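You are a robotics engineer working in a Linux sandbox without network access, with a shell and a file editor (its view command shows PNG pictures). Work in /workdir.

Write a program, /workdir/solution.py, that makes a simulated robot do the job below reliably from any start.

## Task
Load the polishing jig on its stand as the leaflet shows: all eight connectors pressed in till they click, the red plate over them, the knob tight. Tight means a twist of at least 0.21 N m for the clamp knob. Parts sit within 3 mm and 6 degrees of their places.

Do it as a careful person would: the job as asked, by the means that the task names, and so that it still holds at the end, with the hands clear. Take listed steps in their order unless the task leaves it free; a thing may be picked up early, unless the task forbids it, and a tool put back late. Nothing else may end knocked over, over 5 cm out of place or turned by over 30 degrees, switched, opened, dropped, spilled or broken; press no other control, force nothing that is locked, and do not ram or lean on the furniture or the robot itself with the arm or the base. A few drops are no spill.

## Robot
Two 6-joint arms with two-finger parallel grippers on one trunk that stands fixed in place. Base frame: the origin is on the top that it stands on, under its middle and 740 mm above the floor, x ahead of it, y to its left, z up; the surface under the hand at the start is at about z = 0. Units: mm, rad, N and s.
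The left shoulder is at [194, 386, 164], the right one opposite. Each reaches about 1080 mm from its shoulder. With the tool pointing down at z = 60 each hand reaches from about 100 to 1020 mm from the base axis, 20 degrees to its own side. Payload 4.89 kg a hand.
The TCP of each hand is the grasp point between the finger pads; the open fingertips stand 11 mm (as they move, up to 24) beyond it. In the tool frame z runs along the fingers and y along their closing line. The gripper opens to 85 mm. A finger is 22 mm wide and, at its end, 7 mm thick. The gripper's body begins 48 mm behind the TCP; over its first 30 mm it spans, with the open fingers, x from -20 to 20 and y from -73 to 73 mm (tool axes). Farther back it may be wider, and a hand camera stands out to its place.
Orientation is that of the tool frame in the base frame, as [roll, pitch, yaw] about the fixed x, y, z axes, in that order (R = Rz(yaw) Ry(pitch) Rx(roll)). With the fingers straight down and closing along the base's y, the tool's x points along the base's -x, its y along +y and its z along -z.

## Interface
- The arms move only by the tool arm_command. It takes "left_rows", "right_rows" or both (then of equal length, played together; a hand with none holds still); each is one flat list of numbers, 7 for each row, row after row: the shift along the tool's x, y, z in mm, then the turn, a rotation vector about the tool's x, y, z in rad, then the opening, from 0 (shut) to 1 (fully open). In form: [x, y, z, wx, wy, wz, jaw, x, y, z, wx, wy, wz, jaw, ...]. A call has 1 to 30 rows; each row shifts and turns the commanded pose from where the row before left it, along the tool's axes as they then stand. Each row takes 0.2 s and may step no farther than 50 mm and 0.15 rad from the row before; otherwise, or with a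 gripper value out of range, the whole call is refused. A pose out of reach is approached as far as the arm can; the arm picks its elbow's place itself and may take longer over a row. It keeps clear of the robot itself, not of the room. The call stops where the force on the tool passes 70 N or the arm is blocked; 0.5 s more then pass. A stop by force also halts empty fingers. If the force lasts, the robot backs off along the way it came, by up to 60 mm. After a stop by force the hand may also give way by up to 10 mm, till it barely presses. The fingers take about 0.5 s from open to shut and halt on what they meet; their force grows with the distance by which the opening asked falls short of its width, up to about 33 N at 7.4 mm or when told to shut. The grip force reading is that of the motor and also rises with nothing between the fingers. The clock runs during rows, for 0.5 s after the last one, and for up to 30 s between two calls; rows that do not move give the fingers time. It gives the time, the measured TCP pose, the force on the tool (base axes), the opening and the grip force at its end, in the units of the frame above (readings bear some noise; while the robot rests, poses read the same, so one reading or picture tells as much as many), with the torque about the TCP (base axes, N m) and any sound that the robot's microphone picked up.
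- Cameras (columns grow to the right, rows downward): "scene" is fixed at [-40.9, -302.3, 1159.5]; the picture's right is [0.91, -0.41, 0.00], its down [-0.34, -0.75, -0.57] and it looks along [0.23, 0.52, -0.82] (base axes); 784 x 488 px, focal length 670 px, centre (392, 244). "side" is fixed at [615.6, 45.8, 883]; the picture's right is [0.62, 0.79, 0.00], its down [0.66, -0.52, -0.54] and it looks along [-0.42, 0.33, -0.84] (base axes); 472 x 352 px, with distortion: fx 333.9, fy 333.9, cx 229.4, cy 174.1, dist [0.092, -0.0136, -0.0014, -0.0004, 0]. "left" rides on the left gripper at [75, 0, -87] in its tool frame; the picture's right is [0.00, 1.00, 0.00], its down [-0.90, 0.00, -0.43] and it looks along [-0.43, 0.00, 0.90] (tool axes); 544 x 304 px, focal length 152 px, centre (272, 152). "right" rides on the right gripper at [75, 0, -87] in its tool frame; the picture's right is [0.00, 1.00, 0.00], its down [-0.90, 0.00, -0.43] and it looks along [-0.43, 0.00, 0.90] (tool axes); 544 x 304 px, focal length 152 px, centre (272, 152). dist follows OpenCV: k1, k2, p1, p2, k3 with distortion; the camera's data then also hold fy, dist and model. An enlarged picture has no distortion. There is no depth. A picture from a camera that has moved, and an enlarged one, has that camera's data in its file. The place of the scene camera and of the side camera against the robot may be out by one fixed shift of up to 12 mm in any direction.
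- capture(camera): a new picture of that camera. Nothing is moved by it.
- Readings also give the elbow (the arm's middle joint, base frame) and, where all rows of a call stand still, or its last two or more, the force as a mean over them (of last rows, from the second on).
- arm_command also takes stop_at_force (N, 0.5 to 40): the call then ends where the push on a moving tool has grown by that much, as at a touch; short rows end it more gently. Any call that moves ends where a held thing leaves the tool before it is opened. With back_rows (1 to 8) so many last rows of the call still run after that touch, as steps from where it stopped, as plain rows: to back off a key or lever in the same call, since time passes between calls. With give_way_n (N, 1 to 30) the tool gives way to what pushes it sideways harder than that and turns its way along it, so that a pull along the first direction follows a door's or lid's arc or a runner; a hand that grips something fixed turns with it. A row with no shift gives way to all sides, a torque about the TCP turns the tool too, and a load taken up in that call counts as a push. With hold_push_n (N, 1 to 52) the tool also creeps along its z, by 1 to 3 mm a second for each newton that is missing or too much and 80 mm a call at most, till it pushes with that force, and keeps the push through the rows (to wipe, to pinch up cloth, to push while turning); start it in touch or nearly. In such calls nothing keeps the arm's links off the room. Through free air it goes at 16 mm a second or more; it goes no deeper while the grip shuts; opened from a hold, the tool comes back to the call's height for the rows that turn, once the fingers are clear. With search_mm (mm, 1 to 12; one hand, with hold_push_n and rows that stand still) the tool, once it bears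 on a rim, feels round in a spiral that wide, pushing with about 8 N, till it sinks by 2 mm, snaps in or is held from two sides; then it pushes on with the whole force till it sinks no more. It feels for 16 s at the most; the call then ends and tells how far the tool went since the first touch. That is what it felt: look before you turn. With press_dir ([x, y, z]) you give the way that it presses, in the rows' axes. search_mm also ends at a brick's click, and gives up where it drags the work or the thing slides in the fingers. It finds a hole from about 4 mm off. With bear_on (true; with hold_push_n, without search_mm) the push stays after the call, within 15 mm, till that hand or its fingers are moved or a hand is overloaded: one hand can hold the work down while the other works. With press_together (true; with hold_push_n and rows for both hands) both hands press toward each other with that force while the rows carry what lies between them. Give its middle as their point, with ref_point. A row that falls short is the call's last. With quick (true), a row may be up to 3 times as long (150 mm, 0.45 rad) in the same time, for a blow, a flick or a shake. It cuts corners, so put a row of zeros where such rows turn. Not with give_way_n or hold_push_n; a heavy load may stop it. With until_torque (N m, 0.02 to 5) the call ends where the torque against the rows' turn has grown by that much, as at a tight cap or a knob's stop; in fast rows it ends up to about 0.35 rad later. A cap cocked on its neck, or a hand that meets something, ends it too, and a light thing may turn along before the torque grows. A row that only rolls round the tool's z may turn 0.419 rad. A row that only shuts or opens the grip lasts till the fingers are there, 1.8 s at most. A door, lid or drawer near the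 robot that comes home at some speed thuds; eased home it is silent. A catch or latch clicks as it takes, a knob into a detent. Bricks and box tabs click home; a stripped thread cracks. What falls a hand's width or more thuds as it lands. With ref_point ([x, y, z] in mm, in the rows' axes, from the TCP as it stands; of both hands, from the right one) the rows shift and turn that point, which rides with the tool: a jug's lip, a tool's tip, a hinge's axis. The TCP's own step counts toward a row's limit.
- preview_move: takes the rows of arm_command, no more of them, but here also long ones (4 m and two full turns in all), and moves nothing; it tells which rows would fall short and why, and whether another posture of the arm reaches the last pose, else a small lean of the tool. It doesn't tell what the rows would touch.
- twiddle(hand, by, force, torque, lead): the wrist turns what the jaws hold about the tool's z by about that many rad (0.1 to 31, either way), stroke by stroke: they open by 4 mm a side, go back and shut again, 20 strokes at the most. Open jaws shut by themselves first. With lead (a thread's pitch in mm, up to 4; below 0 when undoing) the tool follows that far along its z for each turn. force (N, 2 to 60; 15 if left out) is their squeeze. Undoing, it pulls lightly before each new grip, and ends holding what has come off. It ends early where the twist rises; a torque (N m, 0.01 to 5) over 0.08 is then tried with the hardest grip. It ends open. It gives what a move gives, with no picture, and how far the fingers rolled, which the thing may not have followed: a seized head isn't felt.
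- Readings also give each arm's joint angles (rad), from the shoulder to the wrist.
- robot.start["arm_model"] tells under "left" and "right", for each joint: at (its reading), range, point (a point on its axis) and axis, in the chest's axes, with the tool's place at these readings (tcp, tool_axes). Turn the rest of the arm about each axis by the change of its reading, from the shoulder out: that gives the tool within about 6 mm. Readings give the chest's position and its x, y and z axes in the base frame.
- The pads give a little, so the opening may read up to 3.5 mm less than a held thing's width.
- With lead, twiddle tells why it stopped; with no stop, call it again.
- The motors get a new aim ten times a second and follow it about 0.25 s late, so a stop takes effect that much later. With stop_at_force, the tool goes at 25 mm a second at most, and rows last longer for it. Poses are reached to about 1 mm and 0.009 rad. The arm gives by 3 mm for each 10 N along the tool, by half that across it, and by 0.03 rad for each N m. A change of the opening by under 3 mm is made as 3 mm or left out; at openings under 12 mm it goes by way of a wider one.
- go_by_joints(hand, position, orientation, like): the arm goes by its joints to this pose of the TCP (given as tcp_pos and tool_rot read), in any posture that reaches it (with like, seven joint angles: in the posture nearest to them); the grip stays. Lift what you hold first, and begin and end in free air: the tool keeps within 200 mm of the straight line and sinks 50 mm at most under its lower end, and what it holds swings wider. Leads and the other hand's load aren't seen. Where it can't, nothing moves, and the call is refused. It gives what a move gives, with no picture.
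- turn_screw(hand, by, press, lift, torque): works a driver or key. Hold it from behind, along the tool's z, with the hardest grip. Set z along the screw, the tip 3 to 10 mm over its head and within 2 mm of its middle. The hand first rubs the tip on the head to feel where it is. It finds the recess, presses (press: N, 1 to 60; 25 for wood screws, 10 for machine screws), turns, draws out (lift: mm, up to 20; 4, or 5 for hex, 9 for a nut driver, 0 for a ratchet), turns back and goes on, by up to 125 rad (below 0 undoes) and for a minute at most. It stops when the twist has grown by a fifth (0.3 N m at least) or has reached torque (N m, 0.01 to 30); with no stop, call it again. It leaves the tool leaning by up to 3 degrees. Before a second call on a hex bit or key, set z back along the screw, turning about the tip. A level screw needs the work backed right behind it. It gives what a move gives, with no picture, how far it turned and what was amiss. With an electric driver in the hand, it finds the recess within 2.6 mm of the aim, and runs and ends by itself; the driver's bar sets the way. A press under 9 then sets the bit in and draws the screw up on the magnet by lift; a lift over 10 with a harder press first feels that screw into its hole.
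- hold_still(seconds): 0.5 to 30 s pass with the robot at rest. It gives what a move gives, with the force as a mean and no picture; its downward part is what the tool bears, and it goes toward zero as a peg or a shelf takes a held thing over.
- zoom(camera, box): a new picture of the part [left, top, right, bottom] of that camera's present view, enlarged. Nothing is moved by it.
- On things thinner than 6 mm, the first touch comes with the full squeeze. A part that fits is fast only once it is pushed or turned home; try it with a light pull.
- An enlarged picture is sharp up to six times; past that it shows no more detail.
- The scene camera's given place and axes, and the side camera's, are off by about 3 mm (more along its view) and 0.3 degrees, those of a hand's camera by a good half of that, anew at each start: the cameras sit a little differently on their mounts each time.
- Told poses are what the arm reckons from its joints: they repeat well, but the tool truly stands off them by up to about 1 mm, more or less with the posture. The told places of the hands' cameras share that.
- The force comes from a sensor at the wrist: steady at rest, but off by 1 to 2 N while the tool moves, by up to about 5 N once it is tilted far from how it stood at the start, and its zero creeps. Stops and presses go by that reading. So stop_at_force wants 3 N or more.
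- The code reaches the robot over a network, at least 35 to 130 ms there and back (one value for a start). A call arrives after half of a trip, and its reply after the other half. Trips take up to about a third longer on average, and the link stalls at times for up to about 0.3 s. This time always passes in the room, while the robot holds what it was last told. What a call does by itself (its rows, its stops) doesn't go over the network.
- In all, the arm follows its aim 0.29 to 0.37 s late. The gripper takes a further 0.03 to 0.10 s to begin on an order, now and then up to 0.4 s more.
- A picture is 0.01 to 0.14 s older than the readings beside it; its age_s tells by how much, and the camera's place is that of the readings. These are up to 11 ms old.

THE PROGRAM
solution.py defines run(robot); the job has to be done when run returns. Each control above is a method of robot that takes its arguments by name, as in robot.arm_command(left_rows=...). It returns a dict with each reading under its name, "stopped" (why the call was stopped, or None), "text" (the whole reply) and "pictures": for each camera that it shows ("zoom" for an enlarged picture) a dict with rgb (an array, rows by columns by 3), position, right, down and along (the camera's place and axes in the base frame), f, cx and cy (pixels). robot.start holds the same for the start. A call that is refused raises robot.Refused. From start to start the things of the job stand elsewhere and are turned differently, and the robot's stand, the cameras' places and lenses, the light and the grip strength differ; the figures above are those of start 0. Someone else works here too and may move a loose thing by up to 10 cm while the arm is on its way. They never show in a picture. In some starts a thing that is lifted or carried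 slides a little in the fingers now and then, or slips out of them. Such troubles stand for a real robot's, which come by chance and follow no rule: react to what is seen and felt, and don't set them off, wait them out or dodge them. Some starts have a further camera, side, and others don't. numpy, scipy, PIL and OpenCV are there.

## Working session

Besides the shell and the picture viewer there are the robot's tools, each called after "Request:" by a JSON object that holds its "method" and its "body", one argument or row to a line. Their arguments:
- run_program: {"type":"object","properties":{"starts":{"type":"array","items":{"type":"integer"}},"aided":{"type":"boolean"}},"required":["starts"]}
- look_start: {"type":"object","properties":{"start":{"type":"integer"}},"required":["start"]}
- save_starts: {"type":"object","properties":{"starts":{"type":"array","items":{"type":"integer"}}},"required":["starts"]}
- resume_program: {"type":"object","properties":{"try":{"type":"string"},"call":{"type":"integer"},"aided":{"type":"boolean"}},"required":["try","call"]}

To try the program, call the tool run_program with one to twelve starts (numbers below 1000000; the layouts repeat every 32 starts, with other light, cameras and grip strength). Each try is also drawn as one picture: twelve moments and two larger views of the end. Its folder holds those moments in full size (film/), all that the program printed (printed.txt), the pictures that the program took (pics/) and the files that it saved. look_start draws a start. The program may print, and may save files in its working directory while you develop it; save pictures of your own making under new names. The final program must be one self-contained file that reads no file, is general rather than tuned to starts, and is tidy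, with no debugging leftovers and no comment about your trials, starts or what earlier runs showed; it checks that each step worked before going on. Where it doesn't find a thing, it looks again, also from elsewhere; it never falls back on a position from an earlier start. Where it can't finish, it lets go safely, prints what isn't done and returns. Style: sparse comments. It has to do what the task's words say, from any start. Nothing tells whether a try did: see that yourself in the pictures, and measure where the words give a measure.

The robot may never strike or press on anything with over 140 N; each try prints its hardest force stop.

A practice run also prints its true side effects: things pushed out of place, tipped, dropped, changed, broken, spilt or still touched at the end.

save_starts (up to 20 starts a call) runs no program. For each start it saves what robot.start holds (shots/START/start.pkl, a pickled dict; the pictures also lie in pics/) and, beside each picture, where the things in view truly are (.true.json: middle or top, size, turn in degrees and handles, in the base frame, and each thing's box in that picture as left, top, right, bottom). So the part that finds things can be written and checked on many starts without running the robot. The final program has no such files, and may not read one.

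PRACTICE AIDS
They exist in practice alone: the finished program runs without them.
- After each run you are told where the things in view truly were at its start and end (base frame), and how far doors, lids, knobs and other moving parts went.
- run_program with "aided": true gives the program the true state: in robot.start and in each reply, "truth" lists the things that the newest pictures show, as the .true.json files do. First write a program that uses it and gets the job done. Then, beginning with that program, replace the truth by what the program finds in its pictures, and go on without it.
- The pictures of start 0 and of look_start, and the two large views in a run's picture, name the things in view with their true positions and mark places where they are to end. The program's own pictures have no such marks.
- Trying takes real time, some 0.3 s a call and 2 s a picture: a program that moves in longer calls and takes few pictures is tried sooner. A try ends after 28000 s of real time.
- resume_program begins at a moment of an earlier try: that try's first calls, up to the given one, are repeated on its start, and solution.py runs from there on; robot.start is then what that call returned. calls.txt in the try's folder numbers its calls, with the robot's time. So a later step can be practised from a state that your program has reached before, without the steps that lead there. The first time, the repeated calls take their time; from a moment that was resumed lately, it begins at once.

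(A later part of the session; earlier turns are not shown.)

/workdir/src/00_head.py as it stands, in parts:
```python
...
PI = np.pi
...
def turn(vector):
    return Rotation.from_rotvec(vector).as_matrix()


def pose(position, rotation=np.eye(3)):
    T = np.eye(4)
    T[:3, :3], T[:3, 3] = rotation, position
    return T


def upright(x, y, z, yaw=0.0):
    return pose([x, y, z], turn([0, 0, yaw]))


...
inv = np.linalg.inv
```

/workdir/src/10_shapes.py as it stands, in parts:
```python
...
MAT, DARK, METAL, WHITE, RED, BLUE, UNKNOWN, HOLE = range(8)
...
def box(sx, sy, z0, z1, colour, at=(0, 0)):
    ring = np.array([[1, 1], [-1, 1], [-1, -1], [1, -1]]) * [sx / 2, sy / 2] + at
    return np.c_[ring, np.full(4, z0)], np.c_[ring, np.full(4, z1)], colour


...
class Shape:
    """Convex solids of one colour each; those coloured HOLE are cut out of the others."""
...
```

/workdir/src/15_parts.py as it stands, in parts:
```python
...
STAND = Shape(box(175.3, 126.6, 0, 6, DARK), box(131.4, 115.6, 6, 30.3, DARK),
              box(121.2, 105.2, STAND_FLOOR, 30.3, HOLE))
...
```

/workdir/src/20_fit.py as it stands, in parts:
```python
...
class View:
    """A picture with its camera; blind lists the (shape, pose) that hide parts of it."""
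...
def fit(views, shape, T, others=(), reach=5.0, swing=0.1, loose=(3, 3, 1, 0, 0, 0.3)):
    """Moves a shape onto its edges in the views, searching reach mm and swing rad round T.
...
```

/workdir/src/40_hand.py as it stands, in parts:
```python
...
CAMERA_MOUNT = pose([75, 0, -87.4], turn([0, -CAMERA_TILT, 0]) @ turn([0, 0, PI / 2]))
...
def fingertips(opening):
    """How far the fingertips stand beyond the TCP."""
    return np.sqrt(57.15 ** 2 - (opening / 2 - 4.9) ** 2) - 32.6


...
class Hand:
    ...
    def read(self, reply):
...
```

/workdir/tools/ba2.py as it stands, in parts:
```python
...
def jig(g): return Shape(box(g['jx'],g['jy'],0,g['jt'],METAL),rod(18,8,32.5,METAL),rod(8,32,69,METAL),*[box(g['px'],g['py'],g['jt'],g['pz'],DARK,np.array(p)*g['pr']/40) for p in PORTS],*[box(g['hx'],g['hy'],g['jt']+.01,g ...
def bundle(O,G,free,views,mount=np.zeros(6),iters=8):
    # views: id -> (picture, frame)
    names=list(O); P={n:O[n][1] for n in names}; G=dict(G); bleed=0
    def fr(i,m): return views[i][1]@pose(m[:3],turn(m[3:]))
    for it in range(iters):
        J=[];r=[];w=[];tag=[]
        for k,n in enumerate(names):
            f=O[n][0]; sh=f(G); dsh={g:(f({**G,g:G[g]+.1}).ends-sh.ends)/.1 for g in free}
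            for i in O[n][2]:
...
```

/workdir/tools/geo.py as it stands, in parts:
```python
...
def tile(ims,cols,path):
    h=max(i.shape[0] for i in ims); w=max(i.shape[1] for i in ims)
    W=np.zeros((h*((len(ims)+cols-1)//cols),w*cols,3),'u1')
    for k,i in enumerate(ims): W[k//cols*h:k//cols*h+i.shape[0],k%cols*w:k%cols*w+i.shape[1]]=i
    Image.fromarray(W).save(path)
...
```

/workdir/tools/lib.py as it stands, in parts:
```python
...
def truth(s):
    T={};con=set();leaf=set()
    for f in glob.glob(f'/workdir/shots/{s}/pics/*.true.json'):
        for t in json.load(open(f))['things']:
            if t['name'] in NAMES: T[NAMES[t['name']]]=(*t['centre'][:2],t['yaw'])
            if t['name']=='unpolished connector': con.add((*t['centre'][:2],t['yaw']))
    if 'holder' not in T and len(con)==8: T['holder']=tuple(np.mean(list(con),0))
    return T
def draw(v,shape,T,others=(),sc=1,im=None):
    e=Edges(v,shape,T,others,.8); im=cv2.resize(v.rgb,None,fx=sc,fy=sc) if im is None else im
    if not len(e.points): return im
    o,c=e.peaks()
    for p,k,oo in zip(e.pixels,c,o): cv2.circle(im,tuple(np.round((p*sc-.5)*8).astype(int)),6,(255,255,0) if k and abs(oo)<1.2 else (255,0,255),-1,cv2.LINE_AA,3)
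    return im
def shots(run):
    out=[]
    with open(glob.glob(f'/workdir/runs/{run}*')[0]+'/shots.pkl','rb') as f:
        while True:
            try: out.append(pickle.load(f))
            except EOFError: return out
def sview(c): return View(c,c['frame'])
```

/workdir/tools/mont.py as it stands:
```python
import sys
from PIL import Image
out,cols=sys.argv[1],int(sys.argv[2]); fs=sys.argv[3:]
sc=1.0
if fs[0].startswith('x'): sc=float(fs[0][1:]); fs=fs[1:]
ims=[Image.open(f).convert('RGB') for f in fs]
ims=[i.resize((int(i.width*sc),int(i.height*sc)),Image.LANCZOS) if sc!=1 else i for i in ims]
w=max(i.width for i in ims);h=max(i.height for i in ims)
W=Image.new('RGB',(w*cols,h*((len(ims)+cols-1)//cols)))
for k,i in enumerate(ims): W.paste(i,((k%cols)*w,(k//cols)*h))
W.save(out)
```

View /workdir/out/a.png

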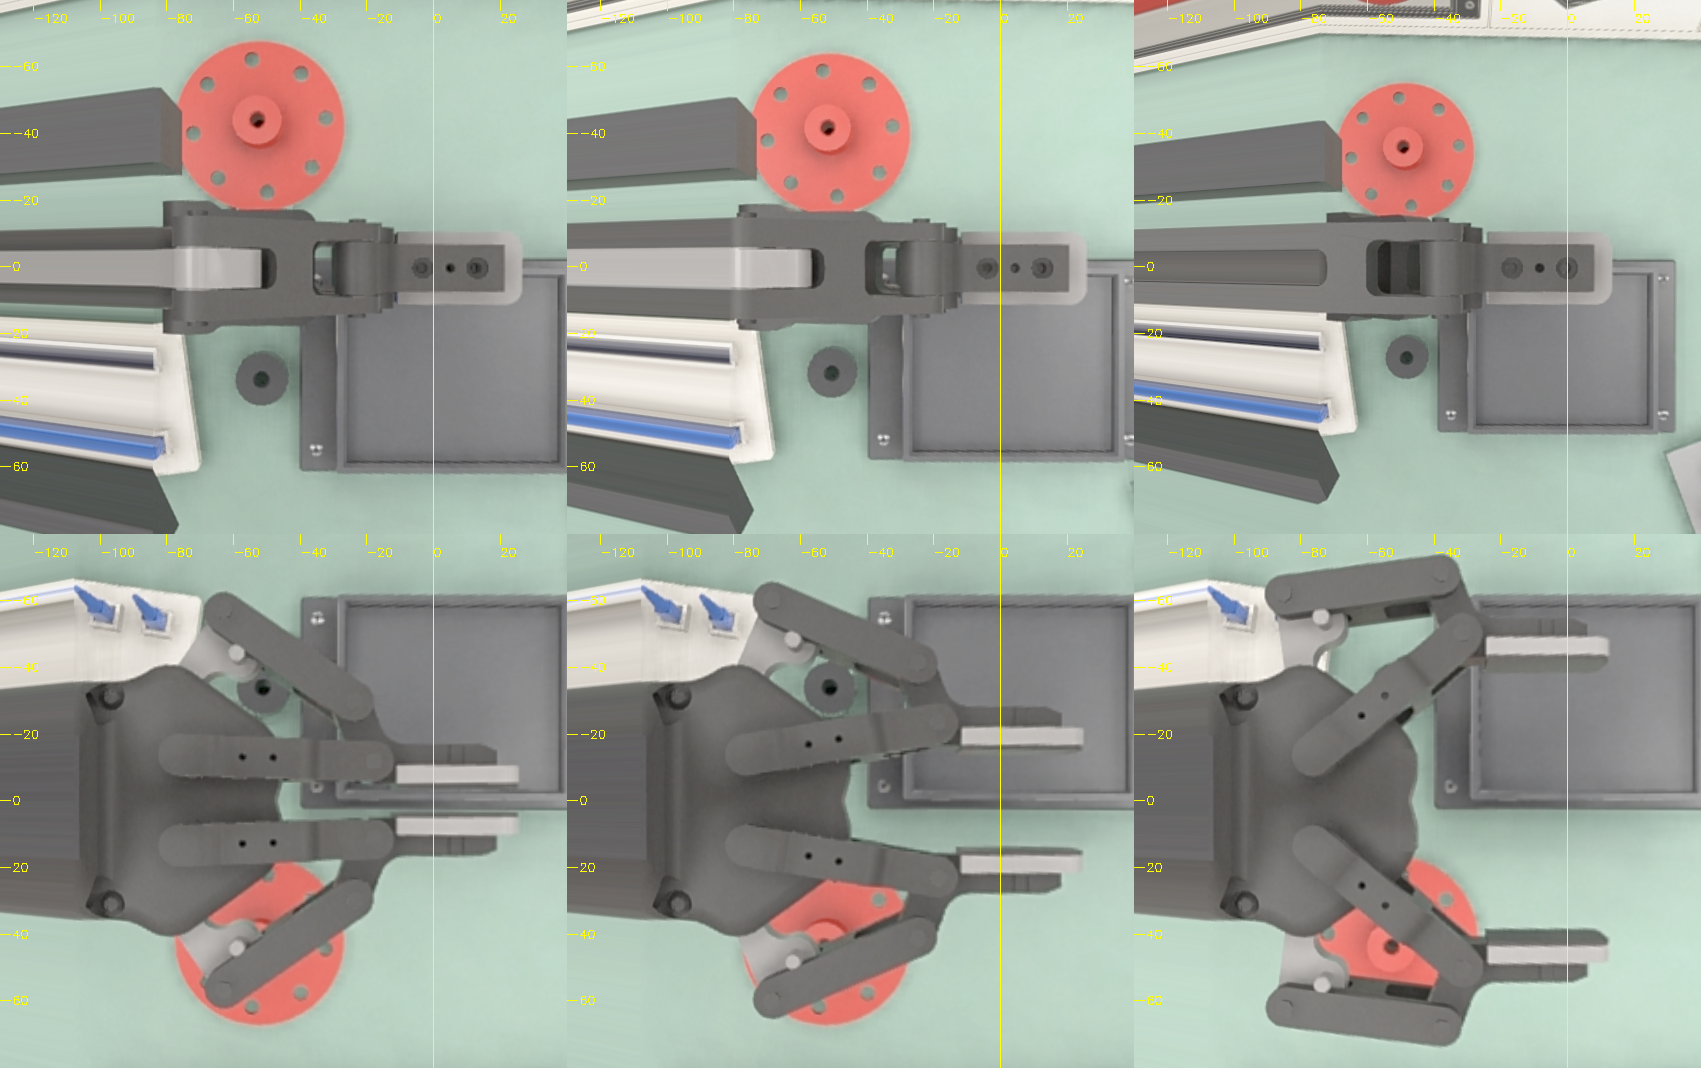

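```bash
cd /workdir; cat tools/ba.py | head -30; cat > /tmp/a.py <<'E'
import sys; sys.path.insert(0,'/workdir/tools')
from lib import *
S=shots('009')
ims=[cv2.resize(s['rgb'],None,fx=2,fy=2) for s in S[-2:]]
tile(ims,1,'out/a.png')
for s in S[-2:]: print(s['f'],s['w'])
E
python3 /tmp/a.py
```

```text
import sys,pickle; sys.path.insert(0,'tools')
for f in('00_head','10_shapes','20_fit'): exec(open(f'src/{f}.py').read())
from geo import tile
np.set_printoptions(suppress=True,linewidth=200,precision=2)
PORTS=[(40*np.cos(k*PI/4),40*np.sin(k*PI/4)) for k in range(8)]
SOCK=[(a,b) for b in(24,-24) for a in(-45,-15,15,45)]
def jig(g): return Shape(box(g['jx'],g['jy'],0,g['jt'],METAL),rod(18,8,32.5,METAL),rod(8,32,69,METAL),*[box(g['px'],g['py'],g['jt'],g['pz'],DARK,np.array(p)*g['pr']/40) for p in PORTS],*[box(g['hx'],g['hy'],g['jt']+.001,20,HOLE,np.array(p)*g['pr']/40) for p in PORTS])
def plate(g): return Shape(rod(g['pd'],0,g['pt'],RED),rod(28,4,22,RED),*[rod(g['ph'],-1,6,HOLE,np.array(p)*g['phr']/40) for p in PORTS])
def stand(g): return Shape(box(g['fx'],g['fy'],0,g['ft'],DARK),box(g['sx'],g['sy'],3,g['sz'],DARK))
def knob(g): return Shape(rod(g['kd'],g['kz'],20,DARK),rod(20,0,5,DARK))
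def conn(g,at=(0,0),z=0): return [box(g['cx'],g['cy'],z,z+g['cz'],BLUE,at),rod(g['b0'],z+25,z+55,BLUE,at,g['b1'])]
def holder(g): return Shape(box(g['ox'],g['oy'],0,g['oz'],WHITE),*[box(16,14.6,16,25,WHITE,p) for p in SOCK],*[s for p in SOCK for s in conn(g,p,16)])
G=dict(jx=120,jy=104,jt=8,px=15.4,py=14,pz=17,pr=40,hx=9.4,hy=8,pd=102,pt=4,ph=9.2,phr=40,fx=176,fy=126,ft=4,sx=131,sy=115,sz=30,kd=29.4,kz=5,cx=9,cy=7.6,cz=25,b0=7.4,b1=3.6,ox=132,oy=88,oz=16)
def draw(v,shape,T,others=(),sc=1):
    e=Edges(v,shape,T,others,.8); o,c=e.peaks(); im=cv2.resize(v.rgb,None,fx=sc,fy=sc)
    for p,k,oo in zip(e.pixels,c,o): cv2.circle(im,tuple(np.round((p*sc-.5)*8).astype(int)),6,(255,255,0) if k and abs(oo)<1.2 else (255,0,255),-1,cv2.LINE_AA,3)
    return im
if __name__=='__main__':
    S=pickle.load(open('runs/005_start3/shots.pkl','rb'))
    def V(i):
        F=told_frame(S[i]); return View(S[i],nudged(F,-np.array([.3,-1.35,.1,-1.6e-3,-.55e-3,-.3e-3])))
    O={'jig':(jig,upright(228,702,0,np.radians(64)),[0,1,2,3,10,11]),'plate':(plate,upright(374,670,0,np.radians(-83)),[12,13,14,15]),'stand':(stand,upright(249,468,0,PI/2),[19,21,22]),'knob':(knob,upright(299,577,0,0),[18,16]),'holder':(holder,upright(313,234,0,np.radians(-122)),[29,30,31,32,33,34])}
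    ims=[]
    import time
    for n,(f,T,idx) in O.items():
        for i in idx:
            t=time.time(); r=fit([V(i)],f(G),T,loose=(3,3,1 if n!='knob' else 0,0,0,.3 if n!='knob' else 0)); print(n,i,r.T[:3,3],round(np.degrees(yaw_of(r.T)),2),round(r.score,2),r.count,round(time.time()-t,2))
            if i in(0,10,12,15,19,21,18,31,34): ims.append(draw(V(i),f(G),r.T))
    tile(ims,3,'out/m.png')
497.3 85.1
497.3 85.1
```

View /workdir/out/a.png

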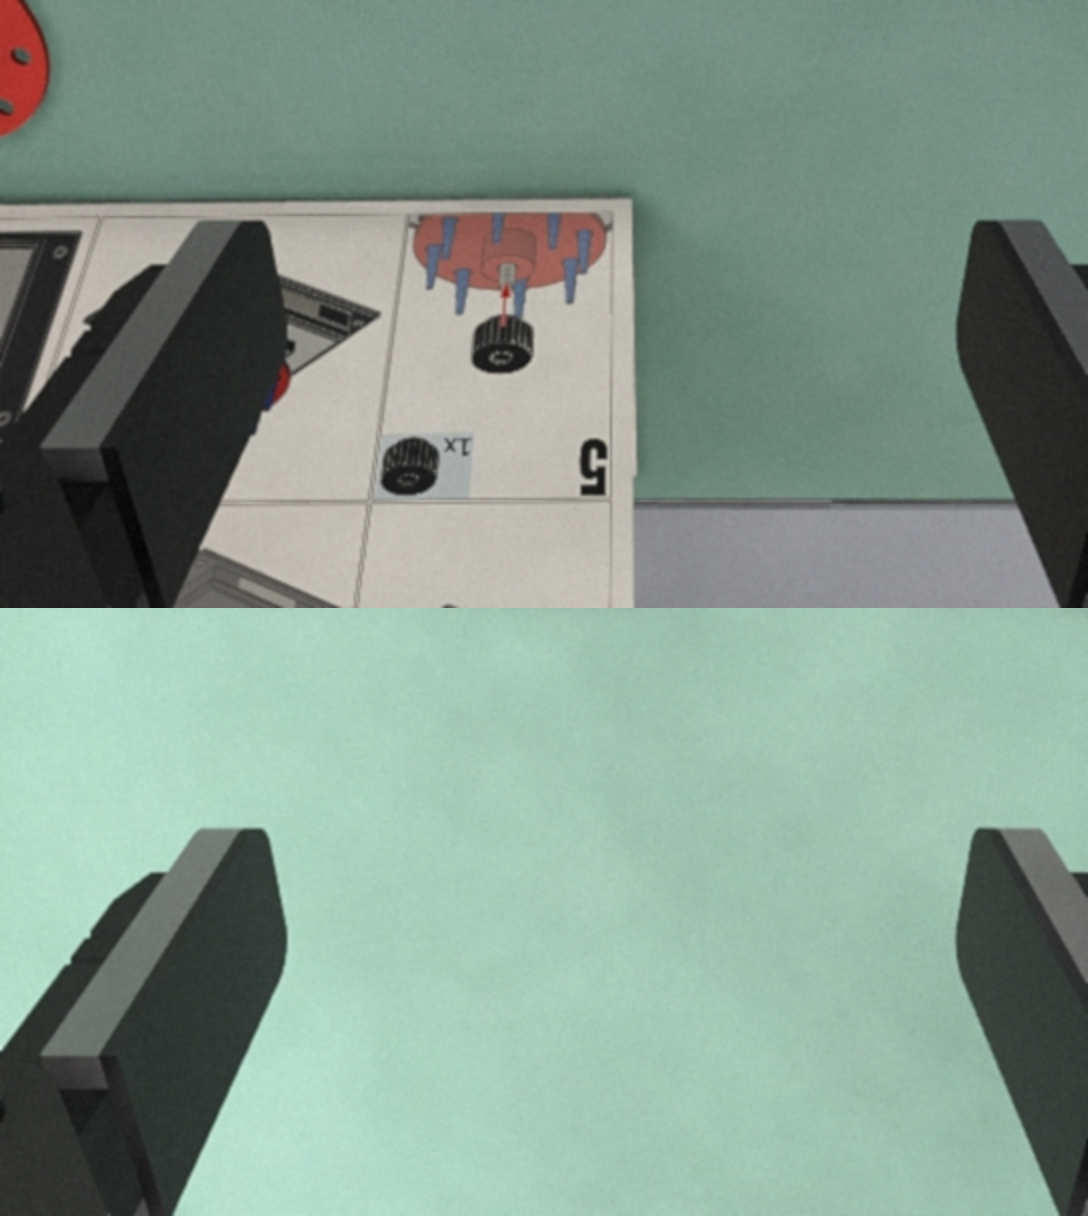

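```bash
cd /workdir; cat > /tmp/a.py <<'E'
import sys; sys.path.insert(0,'/workdir/tools')
from lib import *
src=open('tools/ba2.py').read()
exec(src[src.index('def bundle'):src.index("if __name__")])
S=shots('009')
views={i:(S[i],S[i]['frame']) for i in range(6,18)}
def stand(g): return Shape(box(g['fx'],g['fy'],0,g['ft'],DARK),box(g['sx'],g['sy'],3,g['sz'],DARK))
G=dict(fx=175.3,fy=126.6,ft=6,sx=131.4,sy=115.6,sz=30.3)
T=fit([sview(S[6])],STAND,upright(287,-71,0,PI/2),reach=10).T
G,P,m=bundle({'stand':(stand,T,list(views))},G,[],views)
for i in views:
    v=View(S[i],views[i][1]@pose(m[:3],turn(m[3:])))
    r=fit([v],STAND,P['stand'],loose=(3,3,0,0,0,.3)); r0=fit([sview(S[i])],STAND,P['stand'],loose=(3,3,0,0,0,.3))
    print(i,r.T[:3,3]-P['stand'][:3,3],round(r.score,2),r.count,'raw',r0.T[:3,3]-P['stand'][:3,3])
def pads(w,tip,rad=4,hw=11,th=6.5):
    a=np.linspace(0,PI/2,5)
    ring=np.array([(hw,tip-37.5),*[(hw-rad+rad*np.cos(t),tip-rad+rad*np.sin(t)) for t in a],*[(-hw+rad-rad*np.sin(t),tip-rad+rad*np.cos(t)) for t in a],(-hw,tip-37.5)])
    n=len(ring)
    return Shape(*[(np.c_[ring,np.full(n,a)],np.c_[ring,np.full(n,b)],DARK) for a,b in((w/2,w/2+th),(-w/2-th,-w/2))])
F=pose([0,0,0],turn([PI/2,0,0]))
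s=S[-1]
ims=[]
for mm in (m,):
  for rad in (3,4,5):
    v=View(s,s['frame']@pose(mm[:3],turn(mm[3:])))
    sh=pads(85.1,fingertips(85.1),rad)
    r=fit([v],sh,s['tcp']@F,reach=0,loose=(3,3,3,0,0,0))
    print(rad,(inv(s['tcp'])@r.T)[:3,3],r.score,r.count)
    ims.append(draw(v,sh,r.T,sc=2))
tile(ims[1:2],1,'out/a.png')
print(CAMERA_MOUNT[:3,:3]@m[:3])
E
python3 /tmp/a.py
```

```text
Traceback (most recent call last):
  File "/tmp/a.py", line 10, in <module>
    G,P,m=bundle({'stand':(stand,T,list(views))},G,[],views)
          ^^^^^^
NameError: name 'bundle' is not defined
```

View /workdir/out/a.png

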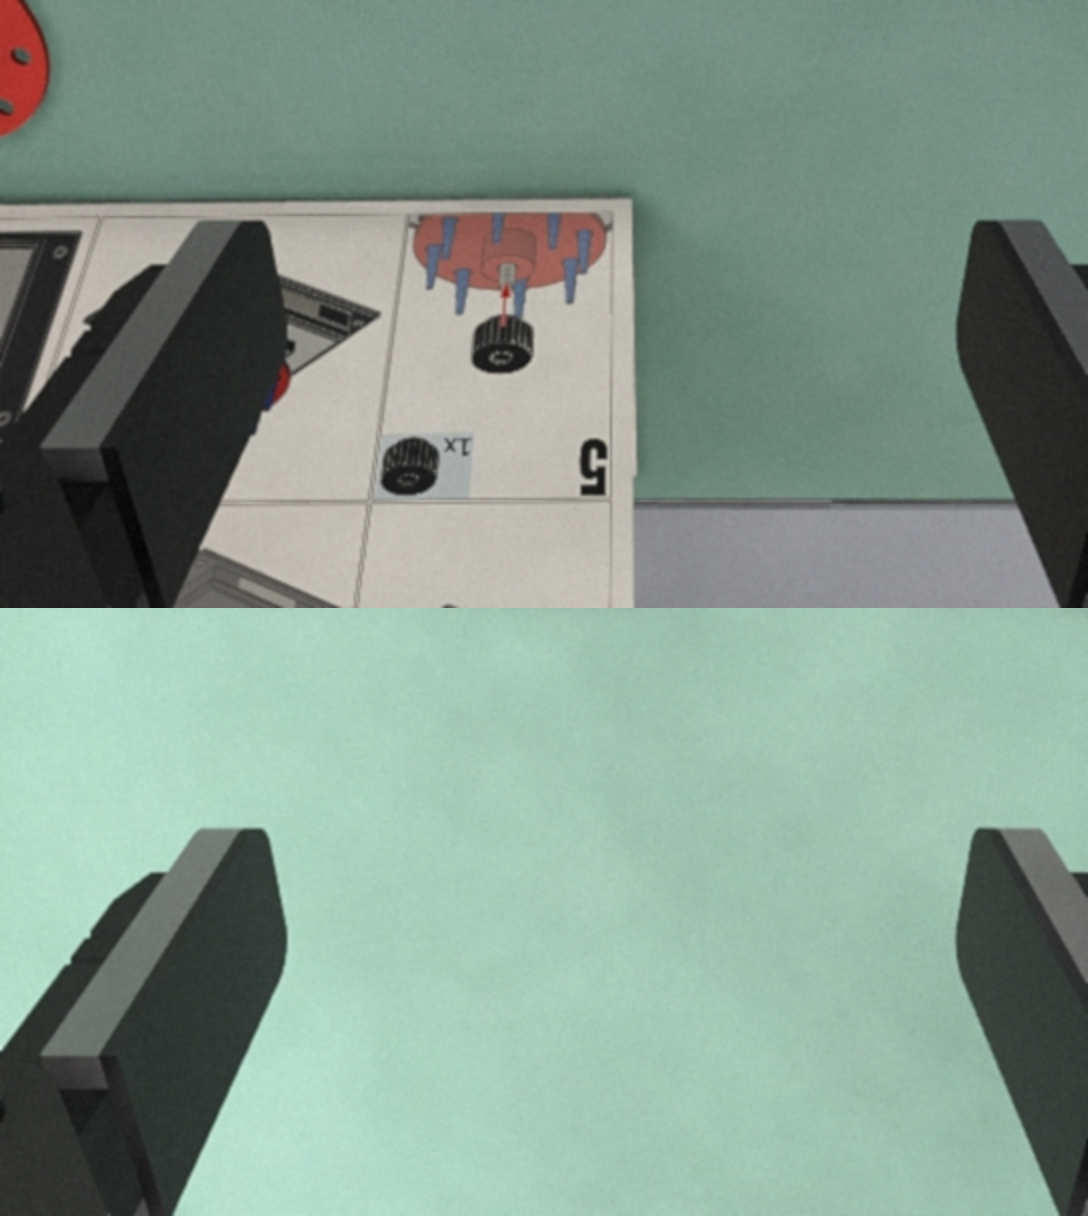

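```bash
cd /workdir; sed -i "s/src.index(\"if __name__\")/src.rindex(\"if __name__\")/" /tmp/a.py; python3 /tmp/a.py
```

```text
rms 0.146580194450617 mount [ 1.08  1.3  -2.91] [ 0.18  0.03 -2.23] bleed 0.71816820065149
{}
stand [295.08 -77.73  -0.37] 90.15
6 [ 3.54 -0.04  0.  ] 1.0 141 raw [3.65 0.68 0.  ]
7 [3.63 0.07 0.  ] 1.0 155 raw [4.56 0.67 0.  ]
8 [3.48 0.31 0.  ] 0.91 136 raw [4.44 0.15 0.  ]
9 [ 3.89 -0.07  0.  ] 0.99 159 raw [5.04 0.76 0.  ]
10 [6.41 0.04 0.  ] 1.0 140 raw [1.97 0.   0.  ]
11 [ 6.13 -0.05  0.  ] 1.0 155 raw [ 6.49 -0.71  0.  ]
12 [ 6.67 -0.04  0.  ] 0.98 137 raw [ 0.73 -0.91  0.  ]
13 [ 6.23 -0.01  0.  ] 1.0 161 raw [ 6.42 -0.69  0.  ]
14 [ 1.89 -2.5   0.  ] 0.63 161 raw [ 1.74 -3.24  0.  ]
15 [ 6.73 -2.69  0.  ] 0.95 170 raw [ 5.64 -3.52  0.  ]
16 [ 1.34 -2.63  0.  ] 0.46 164 raw [ 0.33 -4.32  0.  ]
17 [ 0.23 -3.    0.  ] 0.53 185 raw [ 6.36 -4.61  0.  ]
3 [-1.94 -0.43 -0.2 ] 0.37142857142857144 175
4 [-1.99 -0.45 -0.2 ] 0.41025641025641024 156
5 [-2.31 -0.65 -0.77] 0.7345679012345679 162
[ 0.08  1.08 -3.18]
```

```bash
cd /workdir; sed -i "s/upright(287,-71,0,PI\/2),reach=10/upright(301,-77,0,PI\/2),reach=6/; s/r=fit(\[v\],sh,s\['tcp'\]@F,reach=0,loose=(3,3,3,0,0,0))/r=fit([v],sh,s['tcp']@F,reach=3,swing=0,loose=(3,3,3,0,0,0)); r=fit([v],sh,r.T,reach=0,loose=(3,3,3,0,0,0))/" /tmp/a.py; python3 /tmp/a.py
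```

```text
rms 0.15314158958746094 mount [ 1.17  1.24 -3.49] [-0.2   0.1  -2.94] bleed 0.9201350257022182
{}
stand [298.81 -77.81  -0.37] 90.21
6 [-0.03 -0.01  0.  ] 1.0 141 raw [-0.08  0.77  0.  ]
7 [-0.05  0.04  0.  ] 1.0 155 raw [0.83 0.75 0.  ]
8 [-0.05  0.4   0.  ] 0.85 136 raw [0.7  0.25 0.  ]
9 [ 0.19 -0.15  0.  ] 0.99 159 raw [1.31 0.84 0.  ]
10 [ 2.66 -0.02  0.  ] 0.98 140 raw [3.24 0.13 0.  ]
11 [ 2.35 -0.06  0.  ] 1.0 155 raw [ 2.77 -0.62  0.  ]
12 [ 2.79 -0.14  0.  ] 0.96 135 raw [ 3.67 -0.19  0.  ]
13 [ 2.46 -0.01  0.  ] 1.0 161 raw [ 2.69 -0.6   0.  ]
14 [ 2.63 -2.37  0.  ] 0.83 154 raw [ 2.83 -3.25  0.  ]
15 [ 2.99 -2.48  0.  ] 0.91 169 raw [ 1.91 -3.44  0.  ]
16 [ 2.41 -2.23  0.  ] 0.55 158 raw [ 2.93 -4.04  0.  ]
17 [ 3.62 -2.83  0.  ] 0.89 175 raw [ 2.64 -4.53  0.  ]
3 [-2.04 -0.53 -1.59] 0.6449704142011834 169
4 [-2.04 -0.53 -1.6 ] 0.7 150
5 [-2.03 -0.53 -1.44] 0.740506329113924 158
[ 0.38  1.17 -3.68]
```

View /workdir/out/a.png

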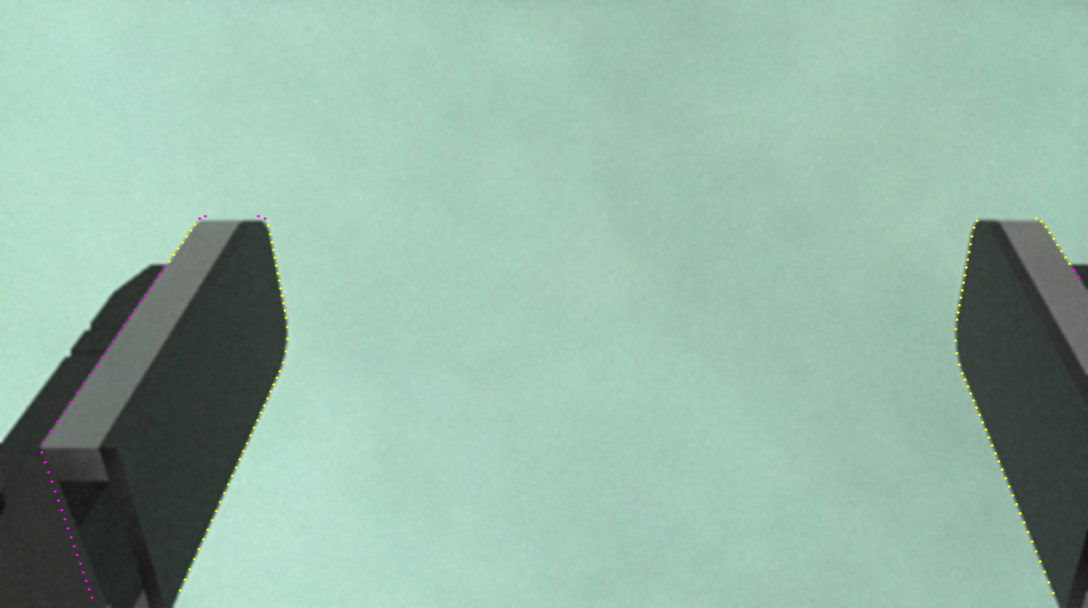

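```bash
cd /workdir; cat > /tmp/a.py <<'E'
import sys; sys.path.insert(0,'/workdir/tools')
from lib import *
src=open('tools/ba2.py').read()
exec(src[src.index('def bundle'):src.rindex("if __name__")])
S=shots('009')
views={i:(S[i],S[i]['frame']) for i in range(6,18)}
def stand(g): return Shape(box(g['fx'],g['fy'],0,g['ft'],DARK),box(g['sx'],g['sy'],3,g['sz'],DARK))
G=dict(fx=175.3,fy=126.6,ft=6,sx=131.4,sy=115.6,sz=30.3)
m0=np.r_[CAMERA_MOUNT[:3,:3].T@[2.4,1.7,-2],0,0,0]
G,P,m=bundle({'stand':(stand,upright(300.2,-79,0,PI/2),list(views))},G,[],views,mount=m0)
print('tool axes',CAMERA_MOUNT[:3,:3]@m[:3])
def pads(w,tip,rad=4,hw=11,th=6.5):
    a=np.linspace(0,PI/2,4)
    ring=np.array([(hw,tip-37.5),*[(hw-rad+rad*np.cos(t),tip-rad+rad*np.sin(t)) for t in a],*[(-hw+rad-rad*np.sin(t),tip-rad+rad*np.cos(t)) for t in a],(-hw,tip-37.5)])
    n=len(ring)
    return Shape(*[(np.c_[ring,np.full(n,a)],np.c_[ring,np.full(n,b)],DARK) for a,b in((w/2,w/2+th),(-w/2-th,-w/2))], *[box(22,30,a,b,UNKNOWN,(0,tip-21)) for a,b in((w/2+th,w/2+30),(-w/2-30,-w/2-th))])
F=pose([0,0,0],turn([PI/2,0,0]))
s=S[-1]
for mm in (m,np.zeros(6)):
  for rad in (4,5,6):
    v=View(s,s['frame']@pose(mm[:3],turn(mm[3:])))
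    sh=pads(85.1,fingertips(85.1),rad)
    r=fit([v],sh,s['tcp']@F,reach=3,swing=0,loose=(3,3,3,0,0,0)); r=fit([v],sh,r.T,reach=0,loose=(3,3,3,0,0,0))
    d=(inv(s['tcp'])@r.T)[:3,3]; print(rad,d,r.score,r.count)
    if rad==5: d5=d
for i in views:
    v=View(S[i],views[i][1]@pose(m[:3],turn(m[3:])))
    v2=View(S[i],S[i]['tcp']@pose(-d5)@CAMERA_MOUNT)
    r=fit([v],STAND,P['stand'],loose=(3,3,0,0,0,.3)); r0=fit([v2],STAND,P['stand'],loose=(3,3,0,0,0,.3));r1=fit([v2],STAND,P['stand'],loose=(3,3,3,0,0,.3))
    print(i,r.T[:3,3]-P['stand'][:3,3],round(r.score,2),r.count,'fing',r0.T[:3,3]-P['stand'][:3,3],r1.T[:3,3]-P['stand'][:3,3])
E
python3 /tmp/a.py
```

```text
rms 0.17115344167960936 mount [ 2.02 -0.64 -4.48] [-0.85 -1.69 -1.28] bleed 0.8745457976532708
{}
stand [300.05 -79.39  -0.09] 90.07
tool axes [ 2.5   2.02 -3.77]
4 [ 0.03  0.01 -1.7 ] 0.8728813559322034 118
5 [ 0.04  0.01 -1.67] 1.0 110
6 [ 0.18  0.03 -1.5 ] 0.9829059829059829 117
4 [-2.4  -1.86  2.15] 0.847457627118644 118
5 [-2.4  -1.86  2.18] 1.0 110
6 [-2.22 -1.87  2.3 ] 1.0 118
6 [-0.08  0.08  0.  ] 1.0 141 fing [-0.39 -0.64  0.  ] [-0.44 -0.6   1.19]
7 [0.03 0.12 0.  ] 1.0 155 fing [ 0.15 -0.46  0.  ] [ 0.2  -0.48  0.26]
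8 [-0.08  0.21  0.  ] 0.86 136 fing [-0.38 -0.34  0.  ] [-0.35 -0.36 -0.22]
9 [ 0.29 -0.16  0.  ] 0.99 159 fing [ 0.56 -0.56  0.  ] [ 0.53 -0.55 -0.14]
10 [0.14 0.09 0.  ] 0.99 140 fing [-0.69  0.27  0.  ] [-0.72  0.32  0.88]
11 [-0.19 -0.05  0.  ] 1.0 155 fing [-0.9  -0.16  0.  ] [-0.98 -0.21  0.47]
12 [ 0.05 -0.11  0.  ] 0.97 137 fing [-0.29  0.22  0.  ] [-0.29  0.22 -0.01]
13 [-0.18 -0.03  0.  ] 1.0 161 fing [-0.85 -0.22  0.  ] [-0.76 -0.17 -0.37]
14 [-0.23  0.16  0.  ] 0.91 154 fing [-0.18  0.91  0.  ] [-0.18  0.9   1.11]
15 [-0.02  0.04  0.  ] 0.92 169 fing [-0.5   0.55  0.  ] [-0.6   0.56  0.38]
16 [-0.46  0.4   0.  ] 0.55 158 fing [-0.05  0.12  0.  ] [-0.05  0.1   0.41]
17 [ 0.56 -0.22  0.  ] 0.9 175 fing [-0.1   0.12  0.  ] [ 0.06  0.11 -0.4 ]
```

```bash
cd /workdir; python3 - <<'E'
import sys; sys.path.insert(0,'/workdir/tools')
from lib import *
st=pickle.load(open('out/stands.pkl','rb'))
for s in range(32):
    T=truth(s); 
    f=lambda p:'(%4d,%4d|%3d %4d)'%(p[0],p[1],np.hypot(p[0]-60,p[1]-420),np.hypot(p[0]-60,p[1]+420))
    print(s,'S',f(st[s]),*[k[0].upper()+f(T[k]) for k in('jig','holder','plate','knob') if k in T])
print(truth(1))
print(open('shots/1/pics/000_scene.true.json').read()[:1500])
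E
```

```text
0 S ( 292, 327|250  782) J( 283, 603|288 1047) H( 170, 234|216  663) P( 423, 372|366  871) K( 434, 262|406  777)
1 S ( 287, -71|541  416) J( 194,  74|371  511) H( 273,-297|748  246) P( 443,-192|721  445) K( 293,-190|652  327)
2 S ( 247, 481|197  920) J( 134, 728|316 1150) H( 349, 289|317  765) P( 325, 661|358 1113) K( 397, 436|337  919)
3 S ( 250, 469|196  909) J( 228, 702|328 1134) H( 313, 234|314  701) P( 374, 670|401 1134) K( 299, 577|285 1025)
4 S ( 212,-196|635  270) J(  83, -99|519  321) H( 247,-376|817  192) P(  76, 109|311  529) K( 296,-160|626  351)
5 S ( 245, 465|191  905) J( 226, 643|278 1075) H( 307, 271|288  733) P( 378, 643|388 1109) K( 407, 264|380  766)
6 S ( 253, 567|243 1006) J(  99, 830|411 1250) H( 310, 332|264  792) P( 279, 792|431 1231) K( 281, 671|334 1113)
7 S ( 297, 419|237  872) J( 153, 672|268 1095) H( 234, 240|250  683) P( 428, 507|378  997) K( 199, 389|142  820)
8 S ( 299, 416|239  869) J( 242, 696|330 1130) H( 260, 260|256  708) P( 501, 689|516 1193) K( 324, 550|294 1005)
9 S ( 244, 456|188  895) J( 149, 631|229 1054) H( 231, 306|205  745) P( 376, 679|408 1143) K( 364, 479|309  949)
10 S ( 250, 473|198  913) J( 192, 647|262 1075) H( 269, 241|275  693) P( 390, 744|462 1209) K( 329, 461|272  921)
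11 S ( 252, 569|243 1008) J( 340, 725|414 1178) H( 220, 330|183  766) P( 134, 695|284 1117) K( 349, 282|320  759)
12 S ( 298, 421|238  874) J( 168, 638|243 1063) H( 177, 259|199  689) P( 343, 596|333 1054) K( 298, 268|282  728)
13 S ( 287, 418|227  868) J( 231, 611|256 1045) H( 279, 208|304  665) P( 373, 637|380 1102) K( 436, 415|376  915)
14 S ( 211,-196|635  270) J(  18,-180|601  243) H( 388,-317|806  343) P(  87,  78|343  498) K( 253,-146|598  335)
15 S ( 246, 485|197  924) J( 316, 668|356 1117) H( 353, 248|339  729) P( 366, 502|316  971) K( 343, 373|286  841)
16 S ( 293, 377|237  830) J( 147, 633|230 1056) H( 162, 176|264  604) P( 370, 547|335 1015) K( 293,  92|402  562)
17 S ( 179,-198|629  252) J(  12,-264|685  163) H( 415,-268|774  386) P(  97, 151|271  572) K( 398,-409|895  338)
18 S ( 301, -70|547  424) J( 292, 196|322  658) H( 320,-306|771  284) P( 420,-113|643  473) K( 144,-305|729  142)
19 S ( 294, 421|234  873) J( 171, 625|233 1050) H( 198, 229|235  663) P( 398, 629|397 1102) K( 311, 193|338  662)
20 S ( 313, 407|253  865) J( 158, 697|293 1121) H( 179, 291|175  721) P( 410, 665|427 1140) K( 260, 547|236  987)
21 S ( 302, 315|264  774) J( 249, 553|231  991) H( 180, 152|293  584) P( 416, 442|356  932) K( 288, 170|338  632)
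22 S ( 247, 467|193  906) J( 117, 663|249 1084) H( 288, 241|289  699) P( 310, 632|327 1081) K( 394, 342|342  831)
23 S ( 245, 460|189  900) J( 136, 677|268 1099) H( 355, 265|333  745) P( 343, 656|368 1112) K( 375, 389|316  868)
24 S ( 258, 573|250 1013) J(  54, 738|318 1158) H( 342, 348|291  818) P( 326, 779|446 1228) K( 400, 492|347  973)
25 S ( 302, 413|242  867) J( 215, 683|305 1113) H( 307, 241|305  705) P( 405, 562|373 1040) K( 188, 334|154  764)
26 S ( 251, 472|198  912) J( 260, 726|365 1163) H( 288, 297|259  752) P( 372, 538|333 1007) K( 243, 574|239 1010)
27 S ( 251, 567|242 1006) J( 131, 699|287 1121) H( 280, 382|223  832) P( 311, 789|446 1234) K( 404, 654|416 1127)
28 S ( 255, 559|240  998) J( 100, 625|208 1045) H( 225, 389|168  826) P( 244, 794|416 1227) K( 418, 476|362  964)
29 S ( 302, 421|242  876) J( 434, 539|392 1029) H( 267, 182|315  636) P( 319, 724|399 1172) K( 317, 535|281  988)
30 S ( 298, 423|238  876) J( 358, 670|388 1130) H( 212, 205|263  643) P( 434, 369|377  873) K( 409, 250|388  755)
31 S ( 251, 466|197  906) J( 151, 614|214 1037) H( 270, 303|240  752) P( 334, 679|377 1132) K( 358, 527|316  992)
{'jig': (194.0, 74.0, -111.0), 'plate': (443.0, -192.0, 173.0), 'knob': (293.0, -190.0, -109.0), 'holder': (np.float64(273.875), np.float64(-297.625), np.float64(-98.0))}
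{"time_s": 0.0, "things": [{"name": "eight-port jig", "centre": [194.0, 74.0, 34.0], "size": [120.0, 104.0, 69.0], "yaw": -111.0, "tilt": 0, "foot_top_z": [0.0, 69.0], "box": [415, 208, 493, 259]}, {"name": "hold-down plate", "centre": [443.0, -192.0, 11.0], "size": [102.0, 102.0, 22.0], "yaw": 173.0, "tilt": 0, "foot_top_z": [0.0, 22.0], "box": [401, 360, 469, 418]}, {"name": "clamp knob", "centre": [293.0, -190.0, 10.0], "size": [30.0, 30.0, 20.0], "yaw": -109.0, "tilt": 0, "foot_top_z": [0.0, 20.0], "box": [366, 314, 385, 334]}, {"name": "unpolished connector", "centre": [256.0, -250.0, 44.0], "size": [9.0, 8.0, 55.0], "yaw": -98.0, "tilt": 0, "foot_top_z": [16.0, 71.0], "box": [328, 302, 336, 326]}, {"name": "unpolished connector", "centre": [252.0, -279.0, 44.0], "size": [9.0, 8.0, 55.0], "yaw": -98.0, "tilt": 0, "foot_top_z": [16.0, 71.0], "box": [311, 308, 319, 333]}, {"name": "unpolished connector", "centre": [248.0, -309.0, 44.0], "size": [9.0, 8.0, 55.0], "yaw": -98.0, "tilt": 0, "foot_top_z": [16.0, 71.0], "box": [293, 316, 301, 340]}, {"name": "unpolished connector", "centre": [244.0, -339.0, 44.0], "size": [9.0, 8.0, 55.0], "yaw": -98.0, "tilt": 0, "foot_top_z": [16.0, 71.0], "box": [275, 323, 283, 347]}, {"name": "unpolished connector", "centre": [304.0, -256.0, 44.0], "size": [9.0, 8.0, 55.0], "yaw": -98.0, "tilt": 0, "foot_top_z": [16.0, 71.0], "box": [341, 321, 349, 346]}, {"name": "unpolished connector", "centre": [300.0, -286.0, 44.0], "size": [9.0, 8.0, 55
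```

Request:
{"method": "look_start", "body": {
  "start": 1
}}

```text
time: 0.0
left_tcp_pos: [473.1, -39.1, 300.7]
left_tool_rot: [3.141, 0.0, 3.141]
left_force: [0.0, 0.0, 0.0]
left_ft_torque: [0.0, 0.0, 0.0]
left_opening: 85.1
left_grasp_force: 0.1
left_joint angles: [0.62, 0.267, 0.0, 1.384, 1.651, 1.571, 0.62]
left_elbow: [146.9, 349.0, 573.9]
right_tcp_pos: [499.0, -559.0, 304.7]
right_tool_rot: [-3.141, 0.002, 3.14]
right_force: [0.0, 0.0, 0.0]
right_ft_torque: [0.0, 0.0, 0.0]
right_opening: 85.1
right_grasp_force: 0.0
right_joint angles: [-0.602, -0.117, 0.0, 1.789, 1.674, 1.569, -0.602]
right_elbow: [23.0, -385.9, 586.0]
chest position: [0.0, -0.1, 164.1]
chest axes: [[1.0, -0.0004, 0.0], [0.0004, 1.0, 0.0], [0.0, 0.0, 1.0]]
pictures: runs/010_start1/pics/000_scene.png, runs/010_start1/pics/000_right.png, runs/010_start1/pics/000_left.png, runs/010_start1/pics/000_side.png
```

```bash
cd /workdir; python3 tools/mont.py out/a.png 2 x1.3 runs/010_start1/pics/000_scene.png runs/010_start1/pics/000_side.png
```

```text
(no output)
```

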